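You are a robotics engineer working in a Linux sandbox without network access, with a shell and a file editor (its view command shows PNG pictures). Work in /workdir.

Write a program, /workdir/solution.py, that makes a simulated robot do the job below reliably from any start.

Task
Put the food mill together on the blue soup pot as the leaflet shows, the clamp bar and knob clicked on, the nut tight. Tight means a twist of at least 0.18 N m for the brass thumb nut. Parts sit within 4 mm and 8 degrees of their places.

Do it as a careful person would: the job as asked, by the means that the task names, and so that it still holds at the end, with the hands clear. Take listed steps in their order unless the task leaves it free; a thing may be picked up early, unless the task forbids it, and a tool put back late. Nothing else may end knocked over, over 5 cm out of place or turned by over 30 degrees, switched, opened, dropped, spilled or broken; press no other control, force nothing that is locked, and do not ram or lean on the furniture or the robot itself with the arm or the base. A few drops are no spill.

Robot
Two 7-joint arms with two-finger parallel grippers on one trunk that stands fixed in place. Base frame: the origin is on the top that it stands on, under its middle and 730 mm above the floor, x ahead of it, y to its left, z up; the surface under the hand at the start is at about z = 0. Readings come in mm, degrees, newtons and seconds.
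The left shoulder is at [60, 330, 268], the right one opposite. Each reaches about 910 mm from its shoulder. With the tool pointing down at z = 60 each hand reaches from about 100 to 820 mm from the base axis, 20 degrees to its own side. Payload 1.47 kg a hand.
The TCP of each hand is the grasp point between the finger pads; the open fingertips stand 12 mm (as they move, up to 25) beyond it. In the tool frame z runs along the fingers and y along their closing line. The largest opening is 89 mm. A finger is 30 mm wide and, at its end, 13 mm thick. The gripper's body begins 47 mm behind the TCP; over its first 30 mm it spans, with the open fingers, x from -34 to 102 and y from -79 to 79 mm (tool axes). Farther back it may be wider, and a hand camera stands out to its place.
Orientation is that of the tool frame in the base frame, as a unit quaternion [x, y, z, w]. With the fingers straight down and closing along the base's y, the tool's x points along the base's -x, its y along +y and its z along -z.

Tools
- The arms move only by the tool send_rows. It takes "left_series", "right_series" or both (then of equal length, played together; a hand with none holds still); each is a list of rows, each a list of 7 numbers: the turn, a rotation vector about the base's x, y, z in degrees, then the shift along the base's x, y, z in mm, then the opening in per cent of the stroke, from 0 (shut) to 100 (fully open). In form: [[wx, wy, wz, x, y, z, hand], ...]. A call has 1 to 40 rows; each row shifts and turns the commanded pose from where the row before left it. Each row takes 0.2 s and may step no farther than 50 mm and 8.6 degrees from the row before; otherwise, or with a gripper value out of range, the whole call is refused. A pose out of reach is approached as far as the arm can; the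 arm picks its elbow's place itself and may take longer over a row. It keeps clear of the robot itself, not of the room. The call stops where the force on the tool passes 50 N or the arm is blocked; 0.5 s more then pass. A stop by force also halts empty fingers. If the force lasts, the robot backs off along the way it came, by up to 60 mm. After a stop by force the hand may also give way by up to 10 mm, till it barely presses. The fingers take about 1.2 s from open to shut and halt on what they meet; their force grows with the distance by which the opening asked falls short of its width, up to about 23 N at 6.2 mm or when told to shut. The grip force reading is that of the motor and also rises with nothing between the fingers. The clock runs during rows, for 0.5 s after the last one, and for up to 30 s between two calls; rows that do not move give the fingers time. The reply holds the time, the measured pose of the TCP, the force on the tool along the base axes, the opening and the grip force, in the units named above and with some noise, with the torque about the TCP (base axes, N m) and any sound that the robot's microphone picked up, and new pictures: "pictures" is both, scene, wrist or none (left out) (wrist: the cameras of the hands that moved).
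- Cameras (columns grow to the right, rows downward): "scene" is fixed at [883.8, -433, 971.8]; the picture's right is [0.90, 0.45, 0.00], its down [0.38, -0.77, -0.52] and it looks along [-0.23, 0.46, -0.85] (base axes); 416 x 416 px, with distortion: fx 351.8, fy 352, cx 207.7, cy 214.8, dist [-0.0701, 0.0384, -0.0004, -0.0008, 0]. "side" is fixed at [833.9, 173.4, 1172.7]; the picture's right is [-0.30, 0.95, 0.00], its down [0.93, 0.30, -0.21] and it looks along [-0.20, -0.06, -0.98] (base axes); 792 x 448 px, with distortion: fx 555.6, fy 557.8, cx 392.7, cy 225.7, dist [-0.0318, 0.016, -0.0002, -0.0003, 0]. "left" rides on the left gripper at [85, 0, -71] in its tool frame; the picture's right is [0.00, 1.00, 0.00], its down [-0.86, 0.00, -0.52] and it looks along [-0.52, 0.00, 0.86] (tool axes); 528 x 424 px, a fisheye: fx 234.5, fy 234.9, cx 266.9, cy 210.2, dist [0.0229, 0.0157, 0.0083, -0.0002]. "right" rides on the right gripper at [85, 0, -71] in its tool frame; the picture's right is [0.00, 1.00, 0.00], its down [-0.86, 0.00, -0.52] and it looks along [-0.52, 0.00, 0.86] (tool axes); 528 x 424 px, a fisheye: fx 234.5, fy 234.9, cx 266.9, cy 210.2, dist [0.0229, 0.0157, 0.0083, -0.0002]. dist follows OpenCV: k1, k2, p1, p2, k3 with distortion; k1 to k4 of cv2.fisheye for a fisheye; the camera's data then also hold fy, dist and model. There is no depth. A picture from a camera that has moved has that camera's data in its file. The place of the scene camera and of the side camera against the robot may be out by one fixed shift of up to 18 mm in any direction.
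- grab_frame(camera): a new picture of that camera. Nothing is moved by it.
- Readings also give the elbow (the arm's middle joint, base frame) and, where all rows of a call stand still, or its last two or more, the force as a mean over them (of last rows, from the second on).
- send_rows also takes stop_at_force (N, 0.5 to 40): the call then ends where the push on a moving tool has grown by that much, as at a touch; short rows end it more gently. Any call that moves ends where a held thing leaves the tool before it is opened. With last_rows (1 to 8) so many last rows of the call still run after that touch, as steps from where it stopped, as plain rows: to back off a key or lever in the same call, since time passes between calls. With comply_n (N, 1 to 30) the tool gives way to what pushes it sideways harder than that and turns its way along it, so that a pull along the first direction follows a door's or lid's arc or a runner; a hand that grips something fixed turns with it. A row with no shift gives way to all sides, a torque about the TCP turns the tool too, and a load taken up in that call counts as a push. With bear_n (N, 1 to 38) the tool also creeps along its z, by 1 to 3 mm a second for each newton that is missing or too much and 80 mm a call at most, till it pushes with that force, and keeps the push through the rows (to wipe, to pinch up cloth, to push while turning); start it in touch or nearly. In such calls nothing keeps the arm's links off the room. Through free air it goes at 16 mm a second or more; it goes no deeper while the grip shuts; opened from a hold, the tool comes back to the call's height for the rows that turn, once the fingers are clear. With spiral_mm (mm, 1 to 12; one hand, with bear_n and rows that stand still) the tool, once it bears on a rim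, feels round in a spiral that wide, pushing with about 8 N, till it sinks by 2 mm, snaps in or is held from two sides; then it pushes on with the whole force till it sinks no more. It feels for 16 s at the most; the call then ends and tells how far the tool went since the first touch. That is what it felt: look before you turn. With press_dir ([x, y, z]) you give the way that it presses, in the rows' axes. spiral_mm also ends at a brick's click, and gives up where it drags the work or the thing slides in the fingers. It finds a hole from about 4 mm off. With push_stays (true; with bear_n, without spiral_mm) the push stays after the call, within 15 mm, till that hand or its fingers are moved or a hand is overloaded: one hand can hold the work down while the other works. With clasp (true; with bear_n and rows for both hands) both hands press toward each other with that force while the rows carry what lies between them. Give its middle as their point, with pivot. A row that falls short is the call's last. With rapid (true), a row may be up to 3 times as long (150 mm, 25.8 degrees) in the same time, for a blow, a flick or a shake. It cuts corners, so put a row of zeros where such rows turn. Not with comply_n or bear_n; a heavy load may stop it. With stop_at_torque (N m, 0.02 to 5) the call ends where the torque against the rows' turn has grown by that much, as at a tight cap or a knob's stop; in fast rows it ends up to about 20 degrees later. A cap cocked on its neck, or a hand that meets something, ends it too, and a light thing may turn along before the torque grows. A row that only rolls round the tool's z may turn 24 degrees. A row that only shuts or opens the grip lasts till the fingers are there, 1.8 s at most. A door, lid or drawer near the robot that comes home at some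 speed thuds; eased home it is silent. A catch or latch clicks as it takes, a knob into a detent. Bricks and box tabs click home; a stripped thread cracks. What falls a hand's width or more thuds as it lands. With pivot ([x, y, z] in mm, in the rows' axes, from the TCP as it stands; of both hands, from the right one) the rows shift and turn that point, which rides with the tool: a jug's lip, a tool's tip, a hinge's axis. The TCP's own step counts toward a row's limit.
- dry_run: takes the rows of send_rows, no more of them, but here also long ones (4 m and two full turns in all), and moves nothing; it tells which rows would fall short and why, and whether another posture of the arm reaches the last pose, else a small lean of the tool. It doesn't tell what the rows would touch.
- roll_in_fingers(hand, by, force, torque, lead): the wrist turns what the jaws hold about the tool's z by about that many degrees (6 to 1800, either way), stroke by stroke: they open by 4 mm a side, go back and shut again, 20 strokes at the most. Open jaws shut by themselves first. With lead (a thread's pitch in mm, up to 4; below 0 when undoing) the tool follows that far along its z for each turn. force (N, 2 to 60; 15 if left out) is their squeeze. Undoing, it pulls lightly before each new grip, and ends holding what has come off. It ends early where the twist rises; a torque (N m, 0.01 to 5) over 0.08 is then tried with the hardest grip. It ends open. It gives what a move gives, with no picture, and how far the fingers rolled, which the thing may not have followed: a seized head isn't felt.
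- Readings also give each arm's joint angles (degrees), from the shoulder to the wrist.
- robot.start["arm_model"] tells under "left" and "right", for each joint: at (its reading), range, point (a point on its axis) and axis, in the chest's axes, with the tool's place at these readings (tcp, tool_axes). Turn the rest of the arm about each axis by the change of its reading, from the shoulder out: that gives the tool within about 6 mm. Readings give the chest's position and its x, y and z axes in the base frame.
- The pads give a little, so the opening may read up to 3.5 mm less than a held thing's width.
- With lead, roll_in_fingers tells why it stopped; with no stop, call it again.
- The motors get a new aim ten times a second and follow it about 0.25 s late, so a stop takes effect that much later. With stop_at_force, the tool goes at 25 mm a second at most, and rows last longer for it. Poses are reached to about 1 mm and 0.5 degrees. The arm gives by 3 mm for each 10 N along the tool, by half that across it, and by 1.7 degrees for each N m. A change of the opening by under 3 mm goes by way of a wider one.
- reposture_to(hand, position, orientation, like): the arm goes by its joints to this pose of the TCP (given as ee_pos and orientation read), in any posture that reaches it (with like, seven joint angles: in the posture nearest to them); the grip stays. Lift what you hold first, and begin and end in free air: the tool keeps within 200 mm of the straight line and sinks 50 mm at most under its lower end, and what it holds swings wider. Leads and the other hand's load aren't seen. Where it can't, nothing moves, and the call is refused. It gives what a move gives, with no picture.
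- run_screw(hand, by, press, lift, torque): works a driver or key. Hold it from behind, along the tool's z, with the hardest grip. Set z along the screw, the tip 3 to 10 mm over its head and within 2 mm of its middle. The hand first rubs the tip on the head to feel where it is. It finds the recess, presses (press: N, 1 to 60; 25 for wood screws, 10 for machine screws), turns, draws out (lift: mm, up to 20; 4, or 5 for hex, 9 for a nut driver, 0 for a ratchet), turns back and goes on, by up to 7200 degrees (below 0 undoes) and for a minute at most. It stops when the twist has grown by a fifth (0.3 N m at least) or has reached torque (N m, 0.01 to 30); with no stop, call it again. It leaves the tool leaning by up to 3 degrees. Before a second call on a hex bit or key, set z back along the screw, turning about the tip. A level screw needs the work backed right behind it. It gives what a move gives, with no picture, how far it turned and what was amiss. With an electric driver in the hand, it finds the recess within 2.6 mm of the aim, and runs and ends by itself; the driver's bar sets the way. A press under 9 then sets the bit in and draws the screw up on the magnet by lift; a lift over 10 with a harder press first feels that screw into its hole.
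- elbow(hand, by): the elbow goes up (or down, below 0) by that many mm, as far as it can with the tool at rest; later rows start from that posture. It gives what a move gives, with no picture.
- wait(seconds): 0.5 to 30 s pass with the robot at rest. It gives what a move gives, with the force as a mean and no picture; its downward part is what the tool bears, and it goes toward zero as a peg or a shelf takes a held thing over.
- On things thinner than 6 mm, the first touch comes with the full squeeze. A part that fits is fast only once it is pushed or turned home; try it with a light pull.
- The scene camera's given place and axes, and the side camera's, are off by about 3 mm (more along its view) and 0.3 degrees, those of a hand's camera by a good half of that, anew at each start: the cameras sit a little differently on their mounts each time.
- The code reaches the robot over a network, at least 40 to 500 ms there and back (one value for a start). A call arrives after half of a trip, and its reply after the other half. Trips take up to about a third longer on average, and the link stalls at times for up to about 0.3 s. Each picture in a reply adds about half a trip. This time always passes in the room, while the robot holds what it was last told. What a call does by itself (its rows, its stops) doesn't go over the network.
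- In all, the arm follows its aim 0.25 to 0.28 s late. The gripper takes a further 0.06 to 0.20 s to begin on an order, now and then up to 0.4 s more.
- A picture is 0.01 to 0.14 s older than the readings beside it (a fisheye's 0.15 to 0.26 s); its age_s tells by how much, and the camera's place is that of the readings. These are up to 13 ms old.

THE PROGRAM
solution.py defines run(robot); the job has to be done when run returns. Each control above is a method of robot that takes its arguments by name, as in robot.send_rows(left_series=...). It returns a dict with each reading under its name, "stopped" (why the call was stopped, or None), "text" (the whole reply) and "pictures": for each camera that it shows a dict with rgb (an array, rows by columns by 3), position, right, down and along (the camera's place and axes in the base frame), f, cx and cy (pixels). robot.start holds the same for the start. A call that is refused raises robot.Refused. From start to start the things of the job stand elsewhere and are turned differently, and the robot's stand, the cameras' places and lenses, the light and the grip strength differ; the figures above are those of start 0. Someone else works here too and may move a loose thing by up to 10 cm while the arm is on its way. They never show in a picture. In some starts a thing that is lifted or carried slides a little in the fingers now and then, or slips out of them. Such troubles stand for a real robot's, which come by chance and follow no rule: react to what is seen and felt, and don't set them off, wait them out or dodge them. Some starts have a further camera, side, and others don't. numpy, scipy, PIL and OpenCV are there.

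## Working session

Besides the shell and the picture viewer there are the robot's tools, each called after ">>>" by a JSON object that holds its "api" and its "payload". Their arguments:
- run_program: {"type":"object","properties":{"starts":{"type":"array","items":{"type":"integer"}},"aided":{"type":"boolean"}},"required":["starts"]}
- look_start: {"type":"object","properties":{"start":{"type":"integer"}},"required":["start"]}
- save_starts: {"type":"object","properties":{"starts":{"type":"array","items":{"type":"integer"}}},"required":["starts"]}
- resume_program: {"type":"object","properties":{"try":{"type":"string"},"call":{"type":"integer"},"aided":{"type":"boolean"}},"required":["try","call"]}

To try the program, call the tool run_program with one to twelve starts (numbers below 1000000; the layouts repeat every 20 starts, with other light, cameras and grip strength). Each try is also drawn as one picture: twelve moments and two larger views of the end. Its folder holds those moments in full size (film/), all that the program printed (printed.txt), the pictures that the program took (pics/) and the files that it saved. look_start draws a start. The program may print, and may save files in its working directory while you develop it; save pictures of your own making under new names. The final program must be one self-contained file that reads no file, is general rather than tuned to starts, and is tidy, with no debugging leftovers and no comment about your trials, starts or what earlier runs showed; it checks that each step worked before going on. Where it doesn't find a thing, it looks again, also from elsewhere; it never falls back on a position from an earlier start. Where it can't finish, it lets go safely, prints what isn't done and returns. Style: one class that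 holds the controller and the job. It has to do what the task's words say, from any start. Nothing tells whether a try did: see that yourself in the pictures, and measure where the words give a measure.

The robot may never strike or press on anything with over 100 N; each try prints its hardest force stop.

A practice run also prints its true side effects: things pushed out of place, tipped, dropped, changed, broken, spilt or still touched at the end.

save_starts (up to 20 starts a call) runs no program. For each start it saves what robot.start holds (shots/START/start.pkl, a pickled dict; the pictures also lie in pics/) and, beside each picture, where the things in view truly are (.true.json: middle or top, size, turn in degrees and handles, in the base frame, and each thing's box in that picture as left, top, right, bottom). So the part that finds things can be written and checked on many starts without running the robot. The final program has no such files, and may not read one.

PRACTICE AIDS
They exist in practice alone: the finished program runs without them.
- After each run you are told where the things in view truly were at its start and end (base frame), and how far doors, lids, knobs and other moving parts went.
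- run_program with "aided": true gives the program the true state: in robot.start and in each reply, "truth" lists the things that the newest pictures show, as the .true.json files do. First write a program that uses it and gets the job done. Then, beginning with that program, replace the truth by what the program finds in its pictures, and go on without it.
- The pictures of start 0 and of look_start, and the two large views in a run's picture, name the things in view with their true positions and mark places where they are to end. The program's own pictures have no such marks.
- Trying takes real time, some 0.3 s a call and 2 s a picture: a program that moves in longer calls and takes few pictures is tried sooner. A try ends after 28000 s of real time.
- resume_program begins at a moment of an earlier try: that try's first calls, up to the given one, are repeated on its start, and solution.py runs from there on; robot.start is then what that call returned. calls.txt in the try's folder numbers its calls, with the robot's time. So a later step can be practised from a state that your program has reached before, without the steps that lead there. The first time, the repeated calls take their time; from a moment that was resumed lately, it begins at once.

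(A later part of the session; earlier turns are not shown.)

```bash
cd /workdir && cat src/e_job.py | head -520
```

```text
# ------------------------------------------------------------------------------------------ job

FLAT, FREE, STANDING = (8, 8, 0.01, 0.01, 0.01, 3), (6, 6, 6, 12, 12, 12), (2, 2, 2, 0.01, 0.01, 3)
FAINT, GLIMPSED, SEEN = 0.18, 0.25, 0.35
SURVEY = (((570, 130), (470, -400)), ((470, 290), (570, -230)), ((570, 450), (470, -60)))
ROUND, CLICKING = ("disc", "spring", "nut", "knob"), ("bar", "knob")
BAR_SEAT, NUT_SEAT = shift(z=60.2), shift(z=14.2)
LEEWAY = {"hopper": 9, "bar": 5, "knob": 5, "spring": 33}
TWIST, THREAD, STROKE, NUT_DOWN = 0.27, 1.0, 165, 110.5
POT_PLAY, SHAFT_PLAY, CRANK_LEAD = 4.5, 1.5, 3


class FoodMillJob:
    """Drives the two arms and builds the mill. A step that can't be done raises RuntimeError."""

    def __init__(self, robot):
        self.robot, self.reading = robot, robot.start
        self.arms = {hand: arm_of(robot.start, hand) for hand in HANDS}
        self.aims = {hand: self.tool(hand) for hand in HANDS}
        self.opening = dict.fromkeys(HANDS, 100.0)
        self.sounds = []
        self.mounts, self.chromas = {}, {}
        self.counter, self.wall, self.fixtures = None, math.inf, []
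        self.poses, self.false_sightings, self.failed_grasps = {}, [], []
        self.hopper_costs = []
        self.load, self.crank_holder = None, None
        self.built, self.nut_tight = [], False

    # ---- the arms

    def tool(self, hand):
        pose = shift(*self.reading[f"{hand}_ee_pos"])
        pose[:3, :3] = Rotation.from_quat(self.reading[f"{hand}_orientation"]).as_matrix()
        return pose

    def gap(self, hand):
        return self.reading[f"{hand}_finger_gap"]

    def joints(self, hand):
        return np.array(self.reading[f"{hand}_joint angles"])

    def bones(self, hand):
        return skeleton(self.arms[hand], self.joints(hand)).bones

    def reach(self, hand, point):
        return math.dist(self.arms[hand].shoulder[:2], point[:2])

    def note(self, reply):
        """Keep a reply's readings and sounds; tells whether the call ran to its end."""
        self.reading = reply
        self.sounds += re.findall(r"heard: (.*)", reply["text"])
        return not reply["stopped"]

    def follow(self, paths, step=20, **options):
        """Move hands through their lists of poses; tells whether they got to the end.

        The joints stop a little off their aim at random, so only half of a small miss is made good by the next move.
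        """
        series = {hand: rows_through([self.aims[hand], *poses], step) for hand, poses in paths.items()}
        count = max(1, *map(len, series.values()))
        series = {f"{hand}_series": [[*row, self.opening[hand]] for row in rows + [[0] * 6] * (count - len(rows))]
                  for hand, rows in series.items()}
        done = all(self.note(self.robot.send_rows(**{key: rows[i:i + 40] for key, rows in series.items()}, **options))
                   for i in range(0, count, 40))
        for hand, poses in paths.items():
            tool = self.tool(hand)
            if not done or apart(tool, [self.aims[hand], *poses][-1]) > 3.5:
                self.aims[hand] = tool
            elif poses:
                self.aims[hand] = midway(poses[-1], tool)
        return done

    def move(self, hand, pose, step=20, **options):
        return self.follow({hand: [pose]}, step, **options)

    def set_gap(self, hand, gap):
        self.opening[hand] = float(min(100, gap / 0.89))
        self.follow({hand: []})

    def steer_elbow(self, hand, poses):
        """With the tool at rest, swing an elbow to where the arm gets through the coming poses clear of everything."""
        aim = self.aims[hand]
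        steps = elbow_swing(self.arms[hand], self.joints(hand), [aim, *poses], self.heights(), self.bones(OTHER[hand]))
        with contextlib.suppress(self.robot.Refused):
            for angles in steps:
                done = self.note(self.robot.reposture_to(hand=hand, position=aim[:3, 3].tolist(), like=angles.tolist(),
                                                         orientation=Rotation.from_matrix(aim[:3, :3]).as_quat().tolist()))
                self.aims[hand] = self.tool(hand)
                if not done:
                    return

    def outline(self, hand):
        """Points of the gripper and its load in the tool's frame."""
        gap = 2 * round(max(self.gap(hand), self.opening[hand] * 0.89) / 2)
        points = [gripper(gap, gap).skin]
        if self.load and self.load.hand == hand:
            points.append(carry(inverse(self.load.grip), thinned(MODELS[self.load.name].skin, 600)))
        return np.vstack(points)

    def travel(self, hand, goal, raised=False, onward=()):
        """Go to a pose over everything in the way; with raised, end as far above it as that takes.

        The elbow is steered to suit a short advance from there, and the onward poses after that.
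        """
        arm, points, step = self.arms[hand], self.outline(hand), 20 if self.load else 32
        heights, onward = widened(self.heights(), 16) + 14, [goal @ shift(z=50), *onward]
        if raised:
            goal = lifted(arm, goal, points, heights)
        if apart(self.tool(hand), goal) > 130:
            heights = np.maximum(heights, terrain(self.things(*self.built)).max() + 14)
            if self.crank_holder:
                holder = np.vstack([self.bones(OTHER[hand]), carry(self.tool(OTHER[hand]), between(Z * -132, Z * -72, 20))])
                heights = np.maximum(heights, widened(terrain([(SimpleNamespace(skin=holder), shift(z=110))]), 80))
        for _ in range(2):
            poses = route(arm, self.aims[hand], arm.side * self.joints(hand)[6], goal, points, heights, step)
            legs = np.array_split(poses, math.ceil(len(poses) * step / 180))
            for leg in legs:
                self.steer_elbow(hand, [*leg[::-2][::-1], *(onward if leg is legs[-1] else ())])
                before = self.aims[hand]
                if not self.follow({hand: list(leg)}, 1.4 * step):
                    break
            else:
                return
            if self.load and not self.holds():
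                return
            self.move(hand, before, 12)
            heights = widened(heights, 10) + 30
        raise RuntimeError(f"the {hand} arm's way is blocked")

    def park(self, hand):
        """Take a hand to its own side of the counter."""
        side = HANDS[hand]
        home = level((420, self.counter[1, 3] + 420 * side, 340), 90 * side) @ DOWN
        if apart(self.tool(hand), home) > 20:
            self.opening[hand] = 100.0
            self.travel(hand, home)

    # ---- the cameras

    def shots(self, hands):
        self.follow({hand: [] for hand in hands}, pictures="wrist")
        return [(hand, self.reading["pictures"][hand], self.tool(hand), self.gap(hand)) for hand in hands]

    def view_of(self, hand, picture, tool, gap):
        return add_colours(make_view(picture, tool, self.mounts[hand], gap), self.chromas[hand])

    def look(self, hand):
        view = self.view_of(*self.shots([hand])[0])
        if self.crank_holder:
            view.covers.append((gripper(8, 8), self.tool(self.crank_holder)))
        return view

    def look_from(self, hand, *poses):
        """Views from these poses, each swung about the point before the fingers as far as the arm needs."""
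        views, arm, heights = [], self.arms[hand], self.heights()
        for pose in poses:
            point = carry(pose, Z * 70)
            swung = {angle: shift(*point) @ turn(unit(np.cross(Z, arm.shoulder - point)) * angle) @ shift(*-point) @ pose
                     for angle in (0, 8, 16, 26, 38, -10, -20, -32)}
            angle = min(swung, key=lambda angle: min(strain(arm, swung[angle], 0, heights), 50) + abs(angle) / 5)
            self.travel(hand, swung[angle], raised=True)
            views.append(self.look(hand))
        return views

    def calibrate(self, shots):
        for hand in HANDS:
            own = [shot[1:] for shot in shots if shot[0] == hand]
            self.mounts[hand] = find_mount([picture for picture, _, _ in own])
            self.chromas[hand] = counter_chroma([make_view(picture, tool, self.mounts[hand], gap)
                                                 for picture, tool, gap in own])

    def survey(self, nearer=0):
        """Views of the whole counter from both hands, from places that are nearer to the robot by so much."""
        if self.counter is not None:
            for hand in HANDS:
                self.park(hand)
        shots = self.shots(HANDS)
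        for places in SURVEY:
            goals = {hand: level((x - nearer, y, 290 + nearer / 3), 90 * side) @ DOWN
                     for (hand, side), (x, y) in zip(HANDS.items(), places)}
            for hand, goal in goals.items():
                self.steer_elbow(hand, [midway(self.aims[hand], goal), goal])
            self.follow({hand: [goal] for hand, goal in goals.items()}, 48)
            shots += self.shots(HANDS)
        if not self.mounts:
            self.calibrate(shots)
        return [self.view_of(*shot) for shot in shots]

    def over_mill(self, height=235):
        """Views into the mill from three sides."""
        over = carry(self.poses["pot"], Z * height)
        hand = min(HANDS, key=lambda hand: self.reach(hand, over))
        self.park(OTHER[hand])
        self.opening[hand] = 100.0
        return self.look_from(hand, *[level(over, heading(over - self.arms[hand].shoulder) + yaw) @ DOWN @ shift(-25)
                                      for yaw in (75, 180, 285)])

    def beside(self, hand, tool, offset):
        """The tool pose moved along its closing line, to the side that suits the arm."""
        heights = self.heights()

        def cost(share):
            pose = tool @ shift(y=offset * share)
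            return (min(strain(self.arms[hand], pose, 0, heights), 50) + apart(pose, self.tool(hand)) / 300
                    - min(headroom(heights, carry(pose, self.outline(hand))), 20) / 10 - 30 * abs(share))
        return tool @ shift(y=offset * min((1, -1, 0.5, -0.5, 0), key=cost))

    # ---- what is where

    def things(self, *without):
        held = self.load.name if self.load else None
        return [(MODELS[name], pose) for name, pose in self.poses.items() if name != held and name not in without]

    def heights(self, *without):
        return terrain(self.fixtures + self.things(*without), self.wall)

    def on_counter(self, points, margin):
        x, y, _ = carry(inverse(self.counter), points).T
        return (x < -margin) & (abs(y) < 603 - margin)

    def map_counter(self, views):
        """Find the counter, the leaflet and the boards; tells whether all were there."""
        def match(name, window, floor=0):
            model = MODELS[name]
            return refine(model, guesses(model, views, window, floor, self.fixtures[:1], 5), views, FLAT, self.fixtures[:1])

        self.fixtures = []
        counter, score = match("counter", ((420, 640), (-300, 300)))
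        if score < GLIMPSED:
            return False
        front, middle = counter[:2, 3]
        for name, window, floor in (("leaflet", ((60, 380), (-400, 450)), 2.3), ("board", ((200, front), (middle, middle + 600)), 0),
                                    ("board", ((200, front), (middle - 600, middle)), 0)):
            pose, score = match(name, window, floor)
            if score < GLIMPSED:
                return False
            self.fixtures.append((MODELS[name], pose))
        ways = [board @ turn(Z * yaw) for _, board in self.fixtures[1:] for yaw in (0, 180)]
        self.fixtures.append((MODELS["fittings"], refine(MODELS["fittings"], ways, views, (1, 1, 0.1, 0.01, 0.01, 0.1))[0]))
        self.counter, self.wall = counter, middle + 585
        leaflet = carry(self.fixtures[0][1], MODELS["leaflet"].points)
        for arm in self.arms.values():
            arm.ridge = leaflet[leaflet[:, 2] > 190]
        return True

    def search(self, name, views, around=None, floor=4):
        """Look for a thing that lies at a floor's height, near a point or all over the counter; gives its pose and score."""
        model, others = MODELS[name], self.fixtures[:1] + self.things(name)
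        front, middle = self.counter[:2, 3]
        window = ((150, front + 20), (middle - 603, middle + 603)) if around is None else [(at - 135, at + 135) for at in around[:2]]
        false = [(model, pose) for other, pose in self.false_sightings if other == name][:-1]
        taken = terrain([(thing, shift(z=20) @ pose) for thing, pose in self.things(name, *self.built) + false])

        def free(points):
            return self.on_counter(points, -5) & (taken[cells(points)] == 0)

        def plausible(pose):
            skin = carry(pose, model.skin)
            on_mill = self.built and np.linalg.norm(skin.mean(axis=0)[:2] - self.poses["pot"][:2, 3]) < 85
            return free(skin).mean() > 0.55 and -9 < skin[:, 2].min() < (190 if on_mill else 24)

        poses = guesses(model, views, window, floor, others, 10, free) + ([self.poses[name]] if name in self.poses else [])
        if floor > 50:
            poses.append(self.seat(name, self.yaws(name)[0]))
        pose, score = refine(model, poses, views, FREE, others, plausible)
        if score and name == "knob":
            other_way = refine(model, [pose @ END_FOR_END[name]], views, FREE, others, plausible)
            pose, score = other_way if other_way[1] > score else (pose, score)
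        if score and name == "spring":
            pose = self.settle_spring(pose if tilt_of(pose) < 90 else pose @ END_FOR_END[name], views, others)
        elif score and tilt_of(pose) < 14:
            upright, upright_score = refine(model, [levelled(pose, model.middle)], views, STANDING, others)
            pose = upright if upright_score > 0.93 * score else pose
        return pose, score

    def settle_spring(self, pose, views, others):
        """The coils mislead a free fit: fit a spring that is near enough to it as standing or lying flat on its floor."""
        model, tilt = MODELS["spring"], 90 * round(tilt_of(pose) / 90)
        middle = carry(pose, model.middle)
        flat = level(middle, heading(pose[:3, 2])) @ turn(Y * tilt) @ shift(*-model.middle)
        floor = terrain(self.fixtures)[cells(middle[None])][0]
        sink = carry(flat, model.skin)[:, 2].min() - floor + (0.5 if tilt else 0)
        if abs(tilt_of(pose) - tilt) > 16 or sink > 6:
            return pose
        sight = views[-1].eye - middle
        flat = shift(*(-sink / sight[2] * sight)) @ flat
        return fit_edges(model, flat, views, (2, 2, 0.1, 0.01, 0.01, 3), (3, 2, 2), others)[0]

    def take_stock(self, views):
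        """Find all that isn't built yet on the counter; gives the scores."""
        scores = {}
        for name in ("pot", "hopper", "disc", "paddle", "bar", "knob", "nut", "crank", "spring"):
            if name not in self.built:
                pose, scores[name] = self.search(name, views)
                if scores[name] > GLIMPSED:
                    self.poses[name] = level((*pose[:2, 3], 0)) if name == "pot" else pose
        return scores

    def find(self, name):
        """Look over the counter and into the mill, again and from elsewhere, until a thing is found."""
        for nearer in (0, 120, -90):
            if name in self.poses:
                return
            views = self.survey(nearer)
            if self.built:
                self.track(views)
            best = max(self.take_stock(views)[name], GLIMPSED)
            if self.built and best < 0.55:
                views += self.over_mill()
                self.track(views)
                for floor in (4, 76, 92, 144):
                    pose, score = self.search(name, views, self.poses["pot"][:3, 3], floor)
                    if score > best:
                        self.poses[name], best = pose, score
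        if name not in self.poses:
            raise RuntimeError(f"the {name} is nowhere to be seen")

    def track(self, views):
        """Bring the poses of the mill as built so far up to date; tells whether it was found.

        The hopper hides the pot, which is taken to stay put where the hopper has only slid a little.
        """
        large = [name for name in self.built if name in ("hopper", "bar")] or ["pot"]
        motion, score = fit_together([(MODELS[name], self.poses[name]) for name in large], views,
                                     (4, 4, 0.3, 0.05, 0.05, 3), (10, 5, 3, 2))
        if score < GLIMPSED:
            model, known = MODELS[large[0]], self.poses[large[0]]
            window = [(at - 135, at + 135) for at in carry(known, model.middle)[:2]]
            pose, score = refine(model, guesses(model, views, window, known[2, 3], (), 5), views, FLAT)
            if score < GLIMPSED:
                return False
            motion = pose @ inverse(known)
        pot = self.poses["pot"]
        for name in self.built:
            self.poses[name] = motion @ self.poses[name]
        if "hopper" in self.built and apart(pot, self.poses["pot"]) < 9:
            self.poses["pot"] = pot
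        return True

    def follow_pot(self):
        """A hopper that has slid by more than its play in the pot has dragged the pot along."""
        slid = (self.poses["hopper"] - self.poses["pot"])[:3, 3] * (1, 1, 0)
        self.poses["pot"] = shift(*unit(slid) * max(np.linalg.norm(slid) - POT_PLAY, 0)) @ self.poses["pot"]

    def measure(self, name, views):
        """Measure closely how a part that is built in stands; the crank is of one piece with a tight nut."""
        piece = {name: shift(), "nut": NUT_SEAT} if name == "crank" and self.nut_tight else {name: shift()}
        lean = {"paddle": 0.8, "crank": 0.3 if self.nut_tight else 3, "nut": 2}.get(name, 0.3)
        spread, fits = (1.5, 1.5, 3 if name == "nut" else 0.7, lean, lean, 3), []
        for yaw in (0, 6, -6) if name in ("paddle", "crank") else (0,):
            start = levelled(self.poses[name], MODELS[name].middle) @ turn(Z * yaw)
            motion, score = fit_together([(MODELS[each], start @ seat) for each, seat in piece.items()], views, spread,
                                         (5, 3, 2, 2), self.things(*piece))
            fits.append((motion @ start, score))
        pose, score = max(fits, key=lambda fit: fit[1])
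        if score > GLIMPSED:
            self.poses.update({each: pose @ seat for each, seat in piece.items()})
        return score > GLIMPSED

    def seat(self, name, yaw):
        """Where a part belongs on the mill, turned to a yaw."""
        pose = self.poses[PARTS[name].base] @ PARTS[name].seat
        return pose @ turn(Z * (yaw - yaw_of(pose)))

    def yaws(self, name):
        """The yaws that the leaflet allows a part."""
        if name == "bar":
            return [yaw_of(self.poses["hopper"]) + half for half in (0, 180)]
        if name == "paddle":
            return [yaw_of(self.poses["hopper"]) - 90]
        return [yaw_of(self.poses["paddle"])] if name == "crank" else AROUND

    def nearest_seat(self, name, pose):
        return self.seat(name, min(self.yaws(name), key=lambda yaw: abs(wrap(yaw - yaw_of(pose)))))

    def in_place(self, name):
        error = inverse(self.nearest_seat(name, self.poses[name])) @ self.poses[name]
        return (apart(error, shift()) < 3.5 and tilt_of(error) < 7
                and (name in ROUND or name == "hopper" or abs(yaw_of(error)) < 7))

    def goals(self, name):
        """The poses in which a part may be let go on the mill, each with a cost.

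        The hopper's yaw has to suit the tightening of the nut, and keep its handle away from over the other parts.
        """
        seats = [self.seat(name, yaw) for yaw in self.yaws(name)]
        if name == "spring":
            return [(drop / 8, seat @ shift(z=drop)) for drop in (12, 26, 40) for seat in seats]
        if name != "hopper":
            return [(0, seat) for seat in seats]
        if not self.hopper_costs:
            heights = terrain(self.fixtures, self.wall)
            wide = widened(heights, 30)
            waiting = np.array([carry(pose, model.middle)[:2] for model, pose in self.things("pot", name)]).reshape(-1, 2)
            for seat in seats:
                handle = carry(seat, MODELS[name].patch)
                cost = 2 * plan_tightening(seat @ shift(z=93.7) @ turn(Z * -90), self.arms, heights, wide).cost
                cost += np.sum(np.maximum(75 - cdist(waiting, handle[:, :2]).min(axis=1), 0) ** 2) / 100
                self.hopper_costs.append(cost if headroom(wide, handle) > 10 else math.inf)
        return list(zip(self.hopper_costs, seats))

    def resting_places(self, name):
        """Flat places in easy reach and away from tall things, where a part may be put down for a new grasp."""
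        heights, model = self.heights(name), MODELS[name]
        square = np.ones((2 * int((np.linalg.norm(model.skin[:, :2], axis=1).max() + 25) / CELL) + 1,) * 2, np.uint8)
        high, low = cv2.dilate(heights, square), cv2.erode(heights, square)
        grid = np.stack(np.meshgrid(np.arange(360, 680, 20.0), np.arange(-400, 500, 20.0), 0), axis=-1).reshape(-1, 3)
        grid[:, 2] = high[cells(grid)]
        free = [at for at in grid[(grid[:, 2] < 10) & (grid[:, 2] - low[cells(grid)] < 1)] if self.on_counter(at, 70)]
        room = CELL * cv2.distanceTransform((heights < 50).astype(np.uint8), cv2.DIST_L2, 3)

        def cost(at):
            return abs(min(self.reach(hand, at) for hand in HANDS) - 470) - 2 * min(room[cells(at[None])][0], 200)

        places = []
        for at in sorted(free, key=cost):
            if len(places) < 4 and all(np.linalg.norm(at - other) > 120 for other in places):
                places.append(at)
        return [[level(at, yaw) for yaw in AROUND[::3]] for at in places]

    # ---- picking a part up

    def best_move(self, name, pose, goals, rise, hands=HANDS, rough=False):
        arms = {hand: (self.arms[hand], self.tool(hand)) for hand in hands}
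        heights = self.heights(name) - 500 * rough
        poses = [pose, pose @ END_FOR_END[name]] if name == "spring" else [pose]
        return min((plan_move(name, unrolled(pose) if name in ROUND else pose, goals, rise, arms, heights, self.failed_grasps)
                    for pose in poses), key=lambda plan: plan.cost)

    def plan(self, name, hands=HANDS, rough=False):
        """A grasp that takes a part to its place on the mill, or else to where it can be grasped better, or None.

        With rough, only the arms' reach counts.
        """
        pose, goals, rise = self.poses[name], self.goals(name), PARTS[name].gates[0]
        plan = self.best_move(name, pose, goals, rise, hands, rough)
        final = plan.cost < math.inf
        if not final and hands is HANDS:
            places = self.resting_places(name)
            upright = [(rank, at) for rank, place in enumerate(places) for at in place]
            plan = self.best_move(name, pose, upright, 40, hands, rough)
            lying = shift(z=0.5) @ marks(MODELS[name], unrolled(pose) if name in ROUND else pose)[0]
            for place in places:
                if plan.cost == math.inf and self.best_move(name, pose, [(0, at @ lying) for at in place], 40, hands, rough).cost < math.inf:
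                    turns = [(self.best_move(name, at @ lying, goals, rise).cost, at @ lying) for at in place]
                    plan = self.best_move(name, pose, turns, 40, hands, rough)
        plan.final = final
        return plan if plan.cost < math.inf else None

    def approach(self, name):
        """Look at a part closely from two places over it; gives the grasp for it as it truly lies, or None."""
        plan = self.plan(name) or self.plan(name, rough=True)
        for _ in range(3):
            if not plan:
                raise RuntimeError(f"there is no way to grasp the {name}")
            hand, grasp, model = plan.hand, plan.pose @ plan.grip, MODELS[name]
            self.park(OTHER[hand])
            self.opening[hand] = 100.0
            views = self.look_from(hand, self.beside(hand, grasp @ shift(z=-90), 70), grasp @ shift(z=-55))
            expected = carry(self.poses[name], model.middle)
            pose, score = self.search(name, views, expected, max(4, carry(self.poses[name], model.skin)[:, 2].min() - 8))
            moved = np.linalg.norm(carry(pose, model.middle) - expected) if score else math.inf
            if score < (GLIMPSED if moved < 10 else SEEN):
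                self.false_sightings.append((name, self.poses.pop(name)))
                return None
            self.poses[name] = pose
            plan = self.plan(name, [hand]) or self.plan(name)
            if plan and plan.hand == hand and moved < 25:
                return plan
        return None

    def holds(self):
        return abs(self.gap(self.load.hand) - self.load.width) < 4

    def held_pose(self):
        return self.tool(self.load.hand) @ inverse(self.load.grip)

    def measure_grip(self, view):
        """Find how the load lies in the fingers; tells whether it is there and fit to be placed."""
        load, model = self.load, MODELS[self.load.name]
        expected = view.tool @ inverse(load.grip)
        frame = level(carry(view.tool, (0, 0, 12)), heading(view.tool[:3, 1]) - 90)
        slips, spread, trust = [shift(), shift(z=-5), turn(Y * 8), turn(Y * -8)], (0.8, 0.4, 2.5, 1.5, 3, 3), 0.04
        if load.name == "spring":
            slips, spread, trust = slips[:2], (0.1, 0.4, 0.8, 0.5, 0.3, 3), 0.15
        if load.name == "hopper":
            slips, spread, trust = slips + [turn(X * sag) for sag in (3, -3, 6, -6)], (0.8, 0.8, 1.5, 4, 3, 3), 0.02
        fits = [fit_edges(model, frame @ slip @ inverse(frame) @ expected, [view], spread, (6, 4, 2, 2), frame=frame)
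                for slip in slips]
        pose, score = max(fits, key=lambda fit: fit[1] + trust * (fit is fits[0]))
        if score < FAINT or not self.holds():
            return False
        load.grip = inverse(pose) @ view.tool
        return True

    def pick_up(self, plan):
        hand, grasp = plan.hand, plan.pose @ plan.grip
        self.opening[hand] = plan.gap / 0.89
        if askew(self.tool(hand), grasp) > 12 or apart(self.tool(hand), grasp) > 80:
            self.travel(hand, grasp @ shift(z=-55), raised=True)
        self.set_gap(hand, plan.gap)
        for height, step in ((42, 5), (6, 5), (0, 2)):
            free = self.move(hand, grasp @ shift(z=-height), step, stop_at_force=4)
            if not free:
                break
        if apart(self.tool(hand), grasp) < 4:
            if not free:
                self.move(hand, shift(z=1.5) @ self.tool(hand))
            self.set_gap(hand, 0)
            self.load = plan
            plan.grip = inverse(plan.pose) @ self.tool(hand)
            if self.holds():
                self.move(hand, shift(z=25) @ self.aims[hand], 10)
                if self.measure_grip(self.look(hand)):
                    return True
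                if self.holds():
                    self.move(hand, grasp, 3, stop_at_force=3)
        self.failed_grasps.append(grasp)
```

```bash
cd /workdir && sed -n 520,830p src/e_job.py
```

```text
        self.failed_grasps.append(grasp)
        self.let_go(hand, plan.gap)
        return False

    def let_go(self, hand, gap):
        """Open the fingers and draw them back."""
        self.set_gap(hand, gap)
        self.load = None
        self.move(hand, self.aims[hand] @ shift(z=-50), 12)
        self.opening[hand] = 100.0

    def set_down(self, goal):
        """Lay the load down at a pose."""
        load = self.load
        if self.holds():
            self.travel(load.hand, goal @ load.grip, raised=True)
        if self.holds():
            self.measure_grip(self.look(load.hand))
            self.move(load.hand, shift(z=20) @ goal @ load.grip, 5, stop_at_force=3)
            self.move(load.hand, shift(z=-12) @ goal @ load.grip, 2.5, stop_at_force=3)
        self.release()

    def release(self):
        """Let go of the load and keep where it is, unless it has left the fingers before."""
        load = self.load
        if self.holds():
            self.poses[load.name] = self.held_pose()
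        else:
            print(f"The {load.name} slipped out of the fingers.")
            del self.poses[load.name]
        self.let_go(load.hand, load.width + 12)

    # ---- putting a part on the mill

    def aim(self):
        """Carry the load over its place and look at both; gives the stations on the way down, or None."""
        load, spec = self.load, PARTS[self.load.name]
        drop = (inverse(self.seat(load.name, 0)) @ load.goal)[2, 3] if load.name == "spring" else 0
        for _ in range(3):
            seat, views = self.seat(load.name, yaw_of(load.goal)), []
            hover = seat @ shift(z=spec.gates[0]) @ load.grip
            for pose in (self.beside(load.hand, hover, min(70, MODELS[load.name].radius + 15)), hover):
                self.travel(load.hand, pose)
                if not self.holds():
                    return None
                views.append(self.look(load.hand))
            if not self.measure_grip(views[-1]):
                return None
            for view in views:
                view.covers.append((MODELS[load.name], view.tool @ inverse(load.grip)))
            if self.track(views) and apart(seat, self.seat(load.name, 0)) < 12:
                break
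        else:
            return None
        if spec.base != "pot":
            self.measure(spec.base, views)
        seat = self.nearest_seat(load.name, load.goal)
        stations = [seat @ shift(z=height) for height in spec.gates]
        if load.name == "bar":
            seat = level((self.poses["hopper"] @ BAR_SEAT)[:3, 3], yaw_of(seat))
            stations.append(seat @ shift(z=spec.gates[-1]))
        return stations + [seat @ shift(z=drop)]

    def lower(self, stations):
        """Lower the load through the stations till it touches; where it catches, try again a little to the side."""
        load, offset = self.load, shift()
        for above, below in itertools.pairwise(stations):
            last, misses = below is stations[-1], []
            while True:
                self.move(load.hand, offset @ above @ load.grip, 8)
                self.move(load.hand, offset @ below @ shift(z=-4 * last) @ load.grip, 5 if above is stations[0] else 2.5,
                          stop_at_force=3)
                if not self.holds():
                    return False
                left = (self.held_pose() - below)[:3, 3]
                if left[2] < (LEEWAY.get(load.name, 2.7) if last else 2.7):
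                    break
                misses.append(left[:2])
                if len(misses) == 10 or len(misses) % 4 == 2 and not self.measure_grip(self.look(load.hand)):
                    return False
                offset = shift(*likeliest_offset(misses, self.tool(load.hand)[:3, 1]))
        return True

    def clicked(self, heard):
        """Whether there was a click since so many sounds had been heard."""
        return any(re.search("snap|click", sound) for sound in self.sounds[heard:])

    def fit_on(self):
        """Put the load on the mill; tells whether it went home."""
        hand, clicks, heard = self.load.hand, self.load.name in CLICKING, len(self.sounds)
        for _ in range(3):
            stations = self.aim()
            if not stations:
                return False
            down = self.lower(stations)
            for force in (8, 15, 25) if down and clicks else ():
                if not self.clicked(heard):
                    self.move(hand, shift(z=-10) @ self.tool(hand), 1.5, stop_at_force=force)
            if self.clicked(heard) if clicks else down:
                return True
            if not self.holds():
                return False
            self.move(hand, placed(self.tool(hand), (stations[0] @ self.load.grip)[:3, 3]), 6)
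        return False

    def sits_right(self, name, views):
        """Measure a part that was put on the mill, and tell whether it is in its place."""
        if name != "hopper":
            self.track(views)
        fits = [fit_edges(MODELS[name], start, views, (2, 2, 2, 3, 3, 3), (6, 4, 2, 2), self.things(name))
                for start in (self.nearest_seat(name, self.poses[name]), self.poses[name])]
        self.poses[name], score = max(fits, key=lambda fit: fit[1])
        return score > GLIMPSED and self.in_place(name)

    def attempt(self, name):
        """Pick a part up and put it on the mill, or down for a better grasp; tells whether it is now in its place."""
        if name not in CLICKING and self.in_place(name) and self.sits_right(name, self.over_mill()):
            return True
        plan = self.approach(name)
        if not plan or not self.pick_up(plan):
            return False
        if not plan.final or not self.fit_on():
            self.set_down(plan.pose if plan.final else plan.goal)
            return False
        self.release()
        tool = self.tool(plan.hand)
        views = self.look_from(plan.hand, tool, self.beside(plan.hand, tool, 60))
        return name in self.poses and (self.sits_right(name, views) or name in CLICKING)

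    def put_on(self, name):
        setbacks = 0
        for _ in range(12):
            self.find(name)
            try:
                if self.attempt(name):
                    return
            except RuntimeError:
                setbacks += 1
                if setbacks == 3:
                    raise
                if self.load:
                    self.set_down(self.load.pose)
                self.poses.pop(name, None)
        raise RuntimeError(f"the {name} won't go in its place")

    # ---- the nut

    def hold_crank(self, plan):
        """Take the crank's pin in one hand's fingers; tells whether it is held."""
        hand = plan.holder
        self.park(plan.turner)
        self.opening[hand] = 36 / 0.89
        self.travel(hand, plan.hold @ shift(z=-60))
        if self.move(hand, plan.hold @ shift(z=-8), 5, stop_at_force=3) and self.move(hand, plan.hold, 3, stop_at_force=3):
            self.set_gap(hand, 0)
        self.crank_holder = hand
        return 4 < self.gap(hand) < 19

    def free_crank(self):
        hand, self.crank_holder = self.crank_holder, None
        self.let_go(hand, 36)

    def reach_nut(self, hand, grasp, roll=0):
        """Lower the open fingers round the nut, ready for a roll of so many degrees; tells whether they got there."""
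        self.travel(hand, shift(z=45) @ grasp, onward=[grasp @ turn(Z * roll * share) for share in np.linspace(0.2, 1, 5)])
        self.set_gap(hand, 42)
        if self.move(hand, shift(z=6) @ grasp, 5, stop_at_force=3):
            self.move(hand, grasp, 2, stop_at_force=3)
        return apart(self.tool(hand), grasp) < 3

    def turn_nut(self, hand, grasp, by):
        """Roll the nut in the fingers; gives how far they rolled until the twist rose, or None if it didn't."""
        twist = None
        if self.reach_nut(hand, grasp, math.copysign(STROKE, by)):
            self.note(self.robot.roll_in_fingers(hand=hand, by=by, force=15, torque=TWIST, lead=math.copysign(THREAD, by)))
            self.aims[hand] = self.tool(hand)
            twist = self.reading["fingers rolled"] if "twist" in self.reading["text"] else None
        self.let_go(hand, 42)
        return twist

    def screw_down(self, plan):
        """Turn the nut until it is seen to be down and has twice met the twist; tells whether it came to that."""
        hand, twists = plan.turner, [None, None]
        for _ in range(10):
            over = placed(plan.twist, carry(self.poses["nut"], Z * 73))
            self.opening[hand] = 100.0
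            views = self.look_from(hand, over @ turn(Z * 80), over)
            if not self.track(views) or not self.measure("nut", views):
                return False
            self.follow_pot()
            stuck, down = None not in twists[-2:], (self.poses["nut"] - self.poses["hopper"])[2, 3] < NUT_DOWN
            if stuck and down and twists[-1] < 60:
                self.nut_tight = True
                self.poses["crank"] = level(self.poses["nut"][:3, 3], yaw_of(self.poses["crank"])) @ inverse(NUT_SEAT)
                self.measure("crank", views)
                return True
            cocked = stuck and not down
            twist = self.turn_nut(hand, placed(plan.twist, carry(self.poses["nut"], Z * 28)), -180 if cocked else 720)
            twists.append(None if cocked else twist)
        return False

    def tighten(self):
        """Turn the nut tight with one hand while the other keeps the crank and its shaft from turning along."""
        wide, failed = widened(terrain(self.fixtures), 30), []
        while len(failed) < 4:
            plan = plan_tightening(self.poses["crank"], self.arms, self.heights(), wide, failed)
            if plan.cost == math.inf:
                break
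            tight = self.hold_crank(plan) and self.screw_down(plan)
            self.free_crank()
            if tight:
                return
            failed.append(plan)
            views = self.over_mill()
            self.track(views)
            for name in ("crank", "nut"):
                self.measure(name, views)
        raise RuntimeError("the nut won't come tight")

    # ---- the whole job

    def inspect(self):
        """Measure the finished mill; gives its way to the pot's middle, and the crank's turn to where the leaflet has it."""
        for height in (255, 285, 315):
            views = self.over_mill(height)
            if self.track(views) and all(self.measure(name, views) for name in ("bar", "crank", "knob")):
                self.follow_pot()
                astray = wrap(yaw_of(self.poses["hopper"]) - 90 + CRANK_LEAD - yaw_of(self.poses["crank"]))
                return (self.poses["pot"] - self.poses["hopper"])[:3, 3] * (1, 1, 0), astray
        raise RuntimeError("the finished mill can't be made out")

    def true_up(self):
        """Take the mill by its tight nut, slide it to the middle of the pot and set the crank square."""
        off, astray = self.inspect()
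        for _ in range(4):
            if np.linalg.norm(off) < 1.7 and abs(astray) < 3:
                break
            over, heights = carry(self.poses["nut"], Z * 28), self.heights()
            hand, grasp = min(((hand, level(over, yaw_of(self.poses["crank"]) + half) @ DOWN) for hand in HANDS for half in (0, 180)),
                              key=lambda way: min(strain(self.arms[way[0]], way[1], 0, heights), 50) + self.reach(way[0], over) / 100)
            self.park(OTHER[hand])
            if self.reach_nut(hand, grasp):
                self.set_gap(hand, 0)
                goal = level((*self.poses["pot"][:2, 3], over[2]), yaw_of(grasp @ DOWN) + astray) @ DOWN
                self.move(hand, shift(*unit(off) * SHAFT_PLAY) @ goal, 2, stop_at_force=12)
                self.move(hand, goal, 2, stop_at_force=12)
                axis = shift(*over)
                for name in ("paddle", "crank", "nut", "knob"):
                    self.poses[name] = axis @ turn(Z * astray) @ inverse(axis) @ self.poses[name]
            self.let_go(hand, 42)
            off, astray = self.inspect()
        bar = inverse(self.poses["hopper"]) @ self.poses["bar"]
        if np.linalg.norm(off) > 3.5 or abs(astray) > 5 or apart(bar, BAR_SEAT) > 3.5 or not self.in_place("knob"):
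            raise RuntimeError("the mill doesn't sit true on the pot")

    def build(self):
        for nearer in (0, 120, -90):
            views = self.survey(nearer)
            if self.map_counter(views):
                break
        else:
            raise RuntimeError("the counter can't be made out")
        self.take_stock(views)
        self.find("pot")
        self.built.append("pot")
        for name in PARTS:
            self.put_on(name)
            self.built.append(name)
            self.failed_grasps.clear()
            print(f"The {name} is on.")
            if name == "nut":
                self.tighten()
                print("The nut is tight.")
        self.true_up()

    def finish(self):
        """Put down what is held and take both hands away."""
        regardless = contextlib.suppress(RuntimeError, self.robot.Refused)
        with regardless:
            if self.load:
                self.set_down(self.load.pose)
        with regardless:
            if self.load:
                self.release()
            if self.crank_holder:
                self.free_crank()
        for hand in HANDS:
            with regardless:
                self.park(hand)

    def run(self):
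        try:
            self.build()
            print("The food mill is put together.")
        except (RuntimeError, self.robot.Refused) as error:
            undone = [f"putting the {name} on" for name in PARTS if name not in self.built]
            undone += ["tightening the nut"] * (not self.nut_tight) + ["setting the mill true"]
            print(f"Stopped: {error}. Not done: {', '.join(undone)}.")
        if self.counter is not None:
            self.finish()


def run(robot):
    FoodMillJob(robot).run()
```

```bash
cd /workdir && cat src/d_planning.py; cat t15.py
```

```text
# ------------------------------------------------------------------------------------- planning

HANDS = {"left": 1, "right": -1}
OTHER = {"left": "right", "right": "left"}
DOWN = turn(Y * 180)
CELL, CORNER, CELLS = 2.0, np.array([-100.0, -900.0]), (520, 940)
PITCHES = (0, 10, -10, 20, -20, 32, -32, 45, -45, 56, -56, 66, -66, 90, -90)
SKIRT = np.vstack([Z * -60, ring(48, -36, 38)[0]])
UPPER_ARM, PADDING = solid(boxes=[box((-30, 30), (-20, 100), (-30, 280))], step=50), 22


def hold(width, span, frames, cost=0):
    """Where a part may be gripped: it is width thick over a span of the z axis of each of the frames."""
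    return SimpleNamespace(width=width, span=span, frames=frames, cost=cost)


def part(base, seat, gates, *holds):
    """A part sits at seat on its base; on the way down it is lined up at the gates, which are heights above the seat."""
    return SimpleNamespace(base=base, seat=shift(*seat), gates=gates, holds=holds)


RIM = [turn(Z * bearing) @ shift(82, 0, 65) @ turn(Y * 18) @ turn(Z * side)
       for bearing in range(50, 311, 20) for side in (90, -90)]
PARTS = {
    "hopper": part("pot", (0, 0, 70.3), (45, 23), hold(6, (-28, 4), RIM)),
    "disc": part("hopper", (0, 0, 2.5), (90, 8), hold(11.6, (4, 24), turned(AROUND))),
    "paddle": part("disc", (0, 0, 3.2), (85, 17), hold(12.4, (54, 88), turned(AROUND))),
    "spring": part("paddle", (0, 0, 31), (100, 86, 61, 42), hold(19.6, (1, 29), turned(AROUND))),
    "bar": part("paddle", (0, 0, 54.5), (78, 53, 28, 14), hold(26.6, (10, 30), turned((0, 180)))),
    "crank": part("paddle", (0, 0, 88), (45, 29, 16), hold(22, (0, 13.8), turned((0, 180))),
                  hold(7.6, (4, 28), [shift(62) @ frame for frame in turned(AROUND)], 7)),
    "nut": part("paddle", (0, 0, 109), (26, 8), hold(26.6, (0, 15.6), turned(AROUND))),
    "knob": part("crank", (62, 0, 5.3), (46, 29), hold(25.6, (6, 34), turned(AROUND))),
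}


def cells(points):
    return tuple(np.clip((points[:, :2] - CORNER) / CELL, 0, np.subtract(CELLS, 1)).astype(int).T)


def terrain(things, wall=math.inf):
    """A map of the greatest height of the things at each place, with a wall beyond a given y."""
    heights = np.zeros(CELLS, np.float32)
    for model, pose in things:
        points = carry(pose, model.skin).astype(np.float32)
        np.maximum.at(heights, cells(points), points[:, 2])
    heights[:, CORNER[1] + CELL * np.arange(CELLS[1]) > wall] = 900
    return cv2.dilate(heights, np.ones((3, 3), np.uint8))


def widened(heights, margin):
    size = 2 * round(margin / CELL) + 1
    return cv2.dilate(heights, cv2.getStructuringElement(cv2.MORPH_ELLIPSE, (size, size)))


def headroom(heights, points):
    return float((points[:, 2] - heights[cells(points)]).min())


@functools.cache
def gripper(narrow, wide):
    """The room that the gripper takes while its opening goes from narrow to wide, with a margin round its body."""
    fingers = [np.array([np.minimum(a[0], b[0]), np.maximum(a[1], b[1])])
               for a, b in zip(finger_boxes(narrow), finger_boxes(wide))]
    body = [box((-35, 36), (-55, 55), (-80, -45)), box((-41, 41), (-57, 57), (-200, -80)), box((-11, 11), (-89, 89), (-92, -42)),
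            box((-62, -35), (-22, 22), (-126, -74)), box((36, 114), (-22, 22), (-130, -58))]
    model = solid(boxes=fingers + body, step=50)
    model.skin = np.vstack([surface(solid(boxes=fingers[:4], step=50), 4), surface(model, 10)])
    return model


def arm_of(start, hand):
    """An arm as it stood at the start. Its ridge is to hold the leaflet's top, which stands close to the shoulders."""
    model, chest = start["arm_model"][hand], np.array(start["chest position"])
    points, tool = chest + model["point"], shift(*chest + model["tcp"])
    tool[:3, :3] = np.transpose(model["tool_axes"])
    return SimpleNamespace(side=HANDS[hand], shoulder=points[0], angles=np.array(model["at"]), points=points,
                           axes=np.array(model["axis"]), tool=tool, ridge=np.zeros((1, 3)))


def bones(elbow, wrist, hinge, tool):
    """Points along the middle of a forearm and its wrist."""
    return np.vstack([between(elbow, wrist, 40), between(wrist - 75 * hinge, wrist + 75 * hinge, 50),
                      carry(tool, between(Z * -292, Z * -132, 40))])


def underside(points):
    return (points[:, None] + SKIRT).reshape(-1, 3)


def skeleton(arm, angles):
    """The arm at these joint angles; its rates tell how the tool shifts and turns with each joint."""
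    pose, points, axes = shift(), [], []
    for angle, point, axis in zip(angles - arm.angles, arm.points, arm.axes):
        points.append(carry(pose, point))
        axes.append(pose[:3, :3] @ axis)
        pose = pose @ shift(*point) @ turn(axis * angle) @ shift(*-point)
    tool, elbow, wrist = pose @ arm.tool, points[3], points[4]
    return SimpleNamespace(tool=tool, bones=bones(elbow, wrist, axes[5], tool),
                           rates=np.hstack([np.radians(np.cross(axes, tool[:3, 3] - points)), 5 * np.array(axes)]).T,
                           splay=abs((elbow - arm.shoulder) @ unit(np.cross(Z, wrist - arm.shoulder))))


def angles_for(arm, angles, tool):
    """The joint angles that bring the tool to a pose close by with the least change, as rows do."""
    for _ in range(2):
        now = skeleton(arm, angles)
        miss = np.r_[(tool - now.tool)[:3, 3], 5 * rotation_of(tool @ inverse(now.tool))]
        angles = angles + now.rates.T @ np.linalg.solve(now.rates @ now.rates.T + 0.2 * np.eye(6), miss)
    return angles


def crowding(arm, inward, forward):
    """The cost of the upper arm, which bulges towards the other arm, coming near the ridge at these shoulder angles."""
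    ridge = carry(turn(Y * -forward) @ turn(Z * arm.side * inward), arm.ridge - arm.shoulder) * (1, -arm.side, 1)
    return max(PADDING + 12 - distance(UPPER_ARM, ridge).min(), 0) / 2


def elbow_swing(arm, angles, poses, heights, other):
    """The steps in joint angles by which the elbow should swing before the tool goes on from the first of the poses.

    It is to stay up, unless that brings the arm near the ridge, the heights or the other arm's bones.
    """
    def awkwardness(angles):
        now = skeleton(arm, angles)
        return (crowding(arm, *angles[:2]) + max(now.splay - 40, 0) / 40 + max(abs(angles[2]) - 50, 0) / 25
                + max(15 - headroom(heights, underside(now.bones)), 0) / 5 + max(170 - cdist(now.bones, other).min(), 0) / 20
                + max(abs(angles).max() - 168, 0) / 5)

    def cost(angles):
        costs = [awkwardness(angles := angles_for(arm, angles, pose)) for pose in poses]
        return max(costs) + np.mean(costs)

    least, best, tool = cost(angles) - 1, [], skeleton(arm, angles).tool
    for way in (1, -1):
        steps, drift = [angles], way * np.eye(7)[0]
        while len(steps) < 10 and least > len(steps) / 10:
            idle = np.linalg.svd(skeleton(arm, steps[-1]).rates)[2][-1]
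            drift = idle * math.copysign(12, idle @ drift)
            steps.append(angles_for(arm, steps[-1] + drift, tool))
            if awkwardness(steps[-1]) > awkwardness(angles) + 5:
                break
            if (total := cost(steps[-1]) + len(steps) / 10) < least:
                least, best = total, steps[1:]
    return best


def posture(arm, tool):
    """The arm at a tool pose with its elbow up: its stretch, its shoulder's angles, its wrist's twist, bend and roll."""
    along, shoulder = tool[:3, 2], arm.shoulder
    flange = tool[:3, 3] - 246.8 * along
    fore = unit((flange - shoulder) * (1, 1, 0))
    for _ in range(5):
        out = unit(fore - (fore @ along) * along)
        wrist = flange - 76 * out
        stretch = float(np.linalg.norm(wrist - shoulder))
        side = unit(np.array([shoulder[1] - wrist[1], wrist[0] - shoulder[0], 0.0]))
        rise = math.degrees(math.acos(np.clip((297.7 ** 2 + stretch ** 2 - 351.2 ** 2) / (2 * 297.7 * stretch), -1, 1)))
        elbow = shoulder + 297.7 * carry(turn(side * -rise), unit(wrist - shoulder))
        fore = carry(turn(side * 12.75), unit(wrist - elbow))
    hinge = np.cross(out, along)
    return SimpleNamespace(stretch=stretch, inward=-arm.side * heading(wrist - shoulder),
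                           forward=angle_between(wrist - shoulder, Z) - rise - 10.2, twist=angle_between(hinge, side),
                           bend=angle_between(fore, along), roll=heading((out @ tool[:3, 0], hinge @ tool[:3, 0])),
                           bones=bones(elbow, wrist, hinge, tool))


def strain(arm, tool, rise, heights):
    """The cost of a tool pose to an arm; infinite where it can't. With a rise, it must also lift it and draw it back."""
    lean, costs = angle_between(tool[:3, 2], -Z), []
    for pose in [tool, shift(z=rise) @ tool, tool @ shift(z=-55)][:1 if not rise else 2 if lean < 8 else 3]:
        up = posture(arm, pose)
        if not (230 < up.stretch < 640 and 12 < up.bend < 150 and up.twist < 115 and abs(up.roll) < 160
                and headroom(heights, underside(up.bones)) > 5):
            return math.inf
        crowded = crowding(arm, up.inward, up.forward)
        if crowded:
            crowded = min(crowded, *(crowding(arm, up.inward + swing, up.forward + swing / 5) + swing / 15 for swing in (15, 30)))
        costs.append(max(up.stretch - 590, 0) / 20 + max(abs(up.roll) - 110, 0) / 30 + max(30 - up.bend, 0) / 10 + crowded)
    return lean / 25 + sum(costs) / len(costs)


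@functools.cache
def pad_offsets(width, low, high, pitch):
    """The ways to lay the pads over a part's span at this pitch, as (cost, tool's pose in the frame), best first."""
    tip = fingertip(width)
    axis = between(Z * low, Z * high, 0.25)
    options = []
    for slide, depth in itertools.product((0, 5, -5, 10, -10), np.arange((high - low) / 2 + 1.5, -8, -1.5)):
        pose = shift(z=(low + high) / 2) @ turn(Y * pitch) @ DOWN @ shift(slide, 0, depth - tip)
        x, _, z = carry(inverse(pose), axis).T
        contact = 0.25 * np.sum((abs(x) < 14) & (z < tip - 0.5) & (z > tip - 40))
        if contact >= 7:
            options.append((100 / contact + abs(slide) * 0.15 + abs(pitch) / 12 + depth / 50, pose))
    return sorted(options, key=lambda option: option[0])


def plan_move(name, pose, goals, rise, arms, heights, failed):
    """The cheapest grasp that takes a part from its pose to one of the goals, given as (cost, pose).

    arms maps each hand to its arm and its tool's present pose; grasps like the failed ones cost more.
    The cost is infinite where there is none.
    """
    skin = thinned(MODELS[name].skin, 400)
    sites = [(spec, frame) for spec in PARTS[name].holds for frame in spec.frames]
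    best, known = SimpleNamespace(cost=math.inf), {}

    def effort(hand, tool, lift):
        key = hand, lift, (np.rint(tool[:3] * (30, 30, 30, 0.2)) + 0.0).tobytes()
        if key not in known:
            known[key] = strain(arms[hand][0], tool, lift, heights)
        return known[key]

    def clear(tool, width, play):
        return headroom(heights, carry(tool, gripper(width + 4, width + play).skin)) > 1.2

    for pitch, (spec, frame), hand in itertools.product(PITCHES, sites, arms):
        offsets = pad_offsets(spec.width, *spec.span, pitch)
        usual = frame @ offsets[0][1]
        tool = pose @ usual
        if spec.cost + offsets[0][0] >= best.cost or tool[2, 2] > -0.35 or abs(tool[2, 1]) > 0.6:
            continue
        start = spec.cost + effort(hand, tool, 60) + 2 * abs(tool[2, 1]) + apart(tool, arms[hand][1]) / 600
        start += askew(tool, arms[hand][1]) / 180 + sum(20 for other in failed if apart(tool, other) < 30 and askew(tool, other) < 40)
        if start + offsets[0][0] >= best.cost:
            continue
        ends = [(cost + effort(hand, goal @ usual, rise) + abs(wrap(yaw_of(goal) - yaw_of(pose))) / 360, goal)
                for cost, goal in goals]
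        ends = sorted((end for end in ends if end[0] < math.inf), key=lambda end: end[0])
        for (grip_cost, offset), (play, play_cost) in itertools.product(offsets, ((16, 0), (9, 1.5))) if ends else ():
            grip, cost = frame @ offset, start + grip_cost + play_cost
            if cost + ends[0][0] >= best.cost or not clear(pose @ grip, spec.width, play):
                continue
            if distance(gripper(spec.width + play, spec.width + play), carry(inverse(grip), skin)).min() < 0.3:
                continue
            for end_cost, goal in ends:
                if cost + end_cost < best.cost and clear(goal @ grip, spec.width, 12):
                    best = SimpleNamespace(cost=cost + end_cost, name=name, pose=pose, hand=hand, grip=grip, goal=goal,
                                           width=spec.width, gap=spec.width + play)
    return best


def plan_tightening(crank, arms, heights, wide, failed=()):
    """The best way for one hand to turn the nut while the other, lying nearly level, holds the crank's pin."""
    best = SimpleNamespace(cost=math.inf)
    for turner, holder in itertools.permutations(HANDS):
        over = carry(crank, (0, 0, 45))
        twist = level(over, heading(over - arms[turner].shoulder) + 180) @ DOWN
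        rolling, turning = strain(arms[turner], twist, 20, heights), posture(arms[turner], twist).bones
        for bearing, lean in itertools.product((0, 15, -15, 30, -30), (75, 82)):
            hold = (level(carry(crank, (62, 0, 26)), yaw_of(crank) + bearing) @ turn(Y * lean) @ turn(Z * 180) @ DOWN
                    @ shift(z=-14))
            cost = rolling + abs(bearing) / 15 + (lean - 75) / 10
            cost += sum(40 - askew(hold, plan.hold) for plan in failed if plan.holder == holder and askew(hold, plan.hold) < 40)
            for pose in (hold, hold @ shift(z=-60)):
                holding = posture(arms[holder], pose).bones
                cost += (strain(arms[holder], pose, 0, heights) + max(60 - headroom(wide, underside(holding)), 0) / 15
                         + max(230 - cdist(holding, turning).min(), 0) / 12)
            if cost < best.cost and headroom(heights, carry(hold, gripper(36, 36).skin)) > 3:
                best = SimpleNamespace(cost=cost, turner=turner, twist=twist, holder=holder, hold=hold)
    return best


def attitude(tool):
    """A tool's lean from straight down, as a rotation vector, and its yaw."""
    return rotation_of(swing(-Z, tool[:3, 2])), yaw_of(tool @ DOWN)


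def lifted(arm, tool, points, heights):
    """The tool pose, lifted until the arm and these points of the tool are over the heights."""
    return shift(z=max(-headroom(heights, np.vstack([carry(tool, points), underside(posture(arm, tool).bones)])), 0)) @ tool


def route(arm, start, roll, goal, points, heights, step):
    """Poses from start, where the wrist stands at roll, to goal, lifted to keep the points and the arm over the heights."""
    (lean, yaw), (goal_lean, goal_yaw) = attitude(start), attitude(goal)
    expected = posture(arm, goal).roll - roll + heading(goal[:3, 3] - arm.shoulder) - heading(start[:3, 3] - arm.shoulder)
    spin = expected + wrap(goal_yaw - yaw - expected)
    count = math.ceil(max(apart(start, goal) / step, math.hypot(spin, np.linalg.norm(goal_lean - lean)) * 4 / step, 1))
    poses = [placed(turn(lean + (goal_lean - lean) * share) @ turn(Z * (yaw + spin * share)) @ DOWN,
                    start[:3, 3] + (goal - start)[:3, 3] * share) for share in np.linspace(0, 1, count + 1)]
    needed = np.array([lifted(arm, pose, points, heights)[2, 3] for pose in poses])
    index = np.arange(count + 1)
    for i, pose in enumerate(poses):
        pose[2, 3] = min(max(pose[2, 3], (needed - 0.8 * step * np.maximum(abs(index - i) - 1, 0)).max()), 420)
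        pose[:2, 3] += unit((arm.shoulder - pose[:3, 3])[:2]) * max(posture(arm, pose).stretch - 636, 0)
    return poses + [goal]


def rows_through(poses, step):
    """The turns and shifts, none longer than step, that lead from the first of the poses through the others."""
    rows = []
    for last, pose in itertools.pairwise(poses):
        change = np.r_[rotation_of(pose @ inverse(last)), (pose - last)[:3, 3]]
        count = math.ceil(max(askew(pose, last) / min(8.4, step / 3), apart(pose, last) / step, 1))
        rows += [(change / count).tolist()] * count
    return rows


def likeliest_offset(misses, closing):
    """Where a hole most likely lies from where it was seen, given the level offsets at which it was missed.

    The fingers centre their load, so the doubt is least along their closing line.
    """
    grid = np.stack(np.meshgrid(*[np.arange(-4, 4.1, 0.25)] * 2), axis=-1)
    chance = np.exp(-0.5 * ((grid ** 2).sum(axis=2) + (grid @ closing[:2]) ** 2) / 1.5 ** 2)
    for miss in misses:
        chance *= 1 - 0.9 * np.exp(-(((grid - miss) ** 2).sum(axis=2) / 0.9 ** 2) ** 2)
    return grid.reshape(-1, 2)[cv2.GaussianBlur(chance, (0, 0), 2.5).argmax()]
from dev import *
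for s in map(int,sys.argv[1:]):
    J=FoodMillJob(Fake(s)); J.counter,J.fixtures,J.poses=pickle.load(open(f'worlds/{s}.pkl','rb')); J.built=["pot"]; setup(J); out=[]; T0=time.time()
    for n in PARTS:
        p=J.poses[n]
        if n=='spring' and tilt_of(p)>45: J.poses[n]=level((*p[:2,3],8.9),heading(p[:3,2]))@turn(Y*90)
        if tilt_of(p)<8 or (s,n)==(4,'nut'):
            z=carry(p,MODELS[n].skin)[:,2].min(); fl=J.heights(*J.poses)[cells(p[None,:3,3])][0]
            J.poses[n]=level((*p[:2,3],fl if fl<10 else 8.5),yaw_of(p))
        for k in range(3):
            t0=time.time(); pl=J.plan(n)
            if not pl: out.append(f'{n} NONE'); break
            pitch=angle_between(pl.grip[:3,2],-Z)
            out.append(f"{n}{'' if pl.final else '(RELAY)'} {pl.hand[0]} {pl.cost:.0f} p{pitch:.0f} w{pl.width}"+(f' y{yaw_of(pl.goal):.0f}' if n=='hopper' else '')+(f' {time.time()-t0:.1f}s' if time.time()-t0>1.5 else '')+(' narrow' if pl.gap-pl.width<10 else ''))
            J.poses[n]=pl.goal if n!='spring' or not pl.final else J.seat(n,0)
            if pl.final: break
        if not pl: J.poses[n]=J.seat(n,J.yaws(n)[0])
        J.built.append(n)
        if n=='nut':
            t=plan_tightening(J.poses['crank'],J.arms,J.heights(),widened(terrain(J.fixtures,math.inf),30)); out.append(f"T {t.cost:.1f} {getattr(t,'turner','-')[0]}")
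    print(s,' | '.join(out),round(time.time()-T0),flush=True)
```

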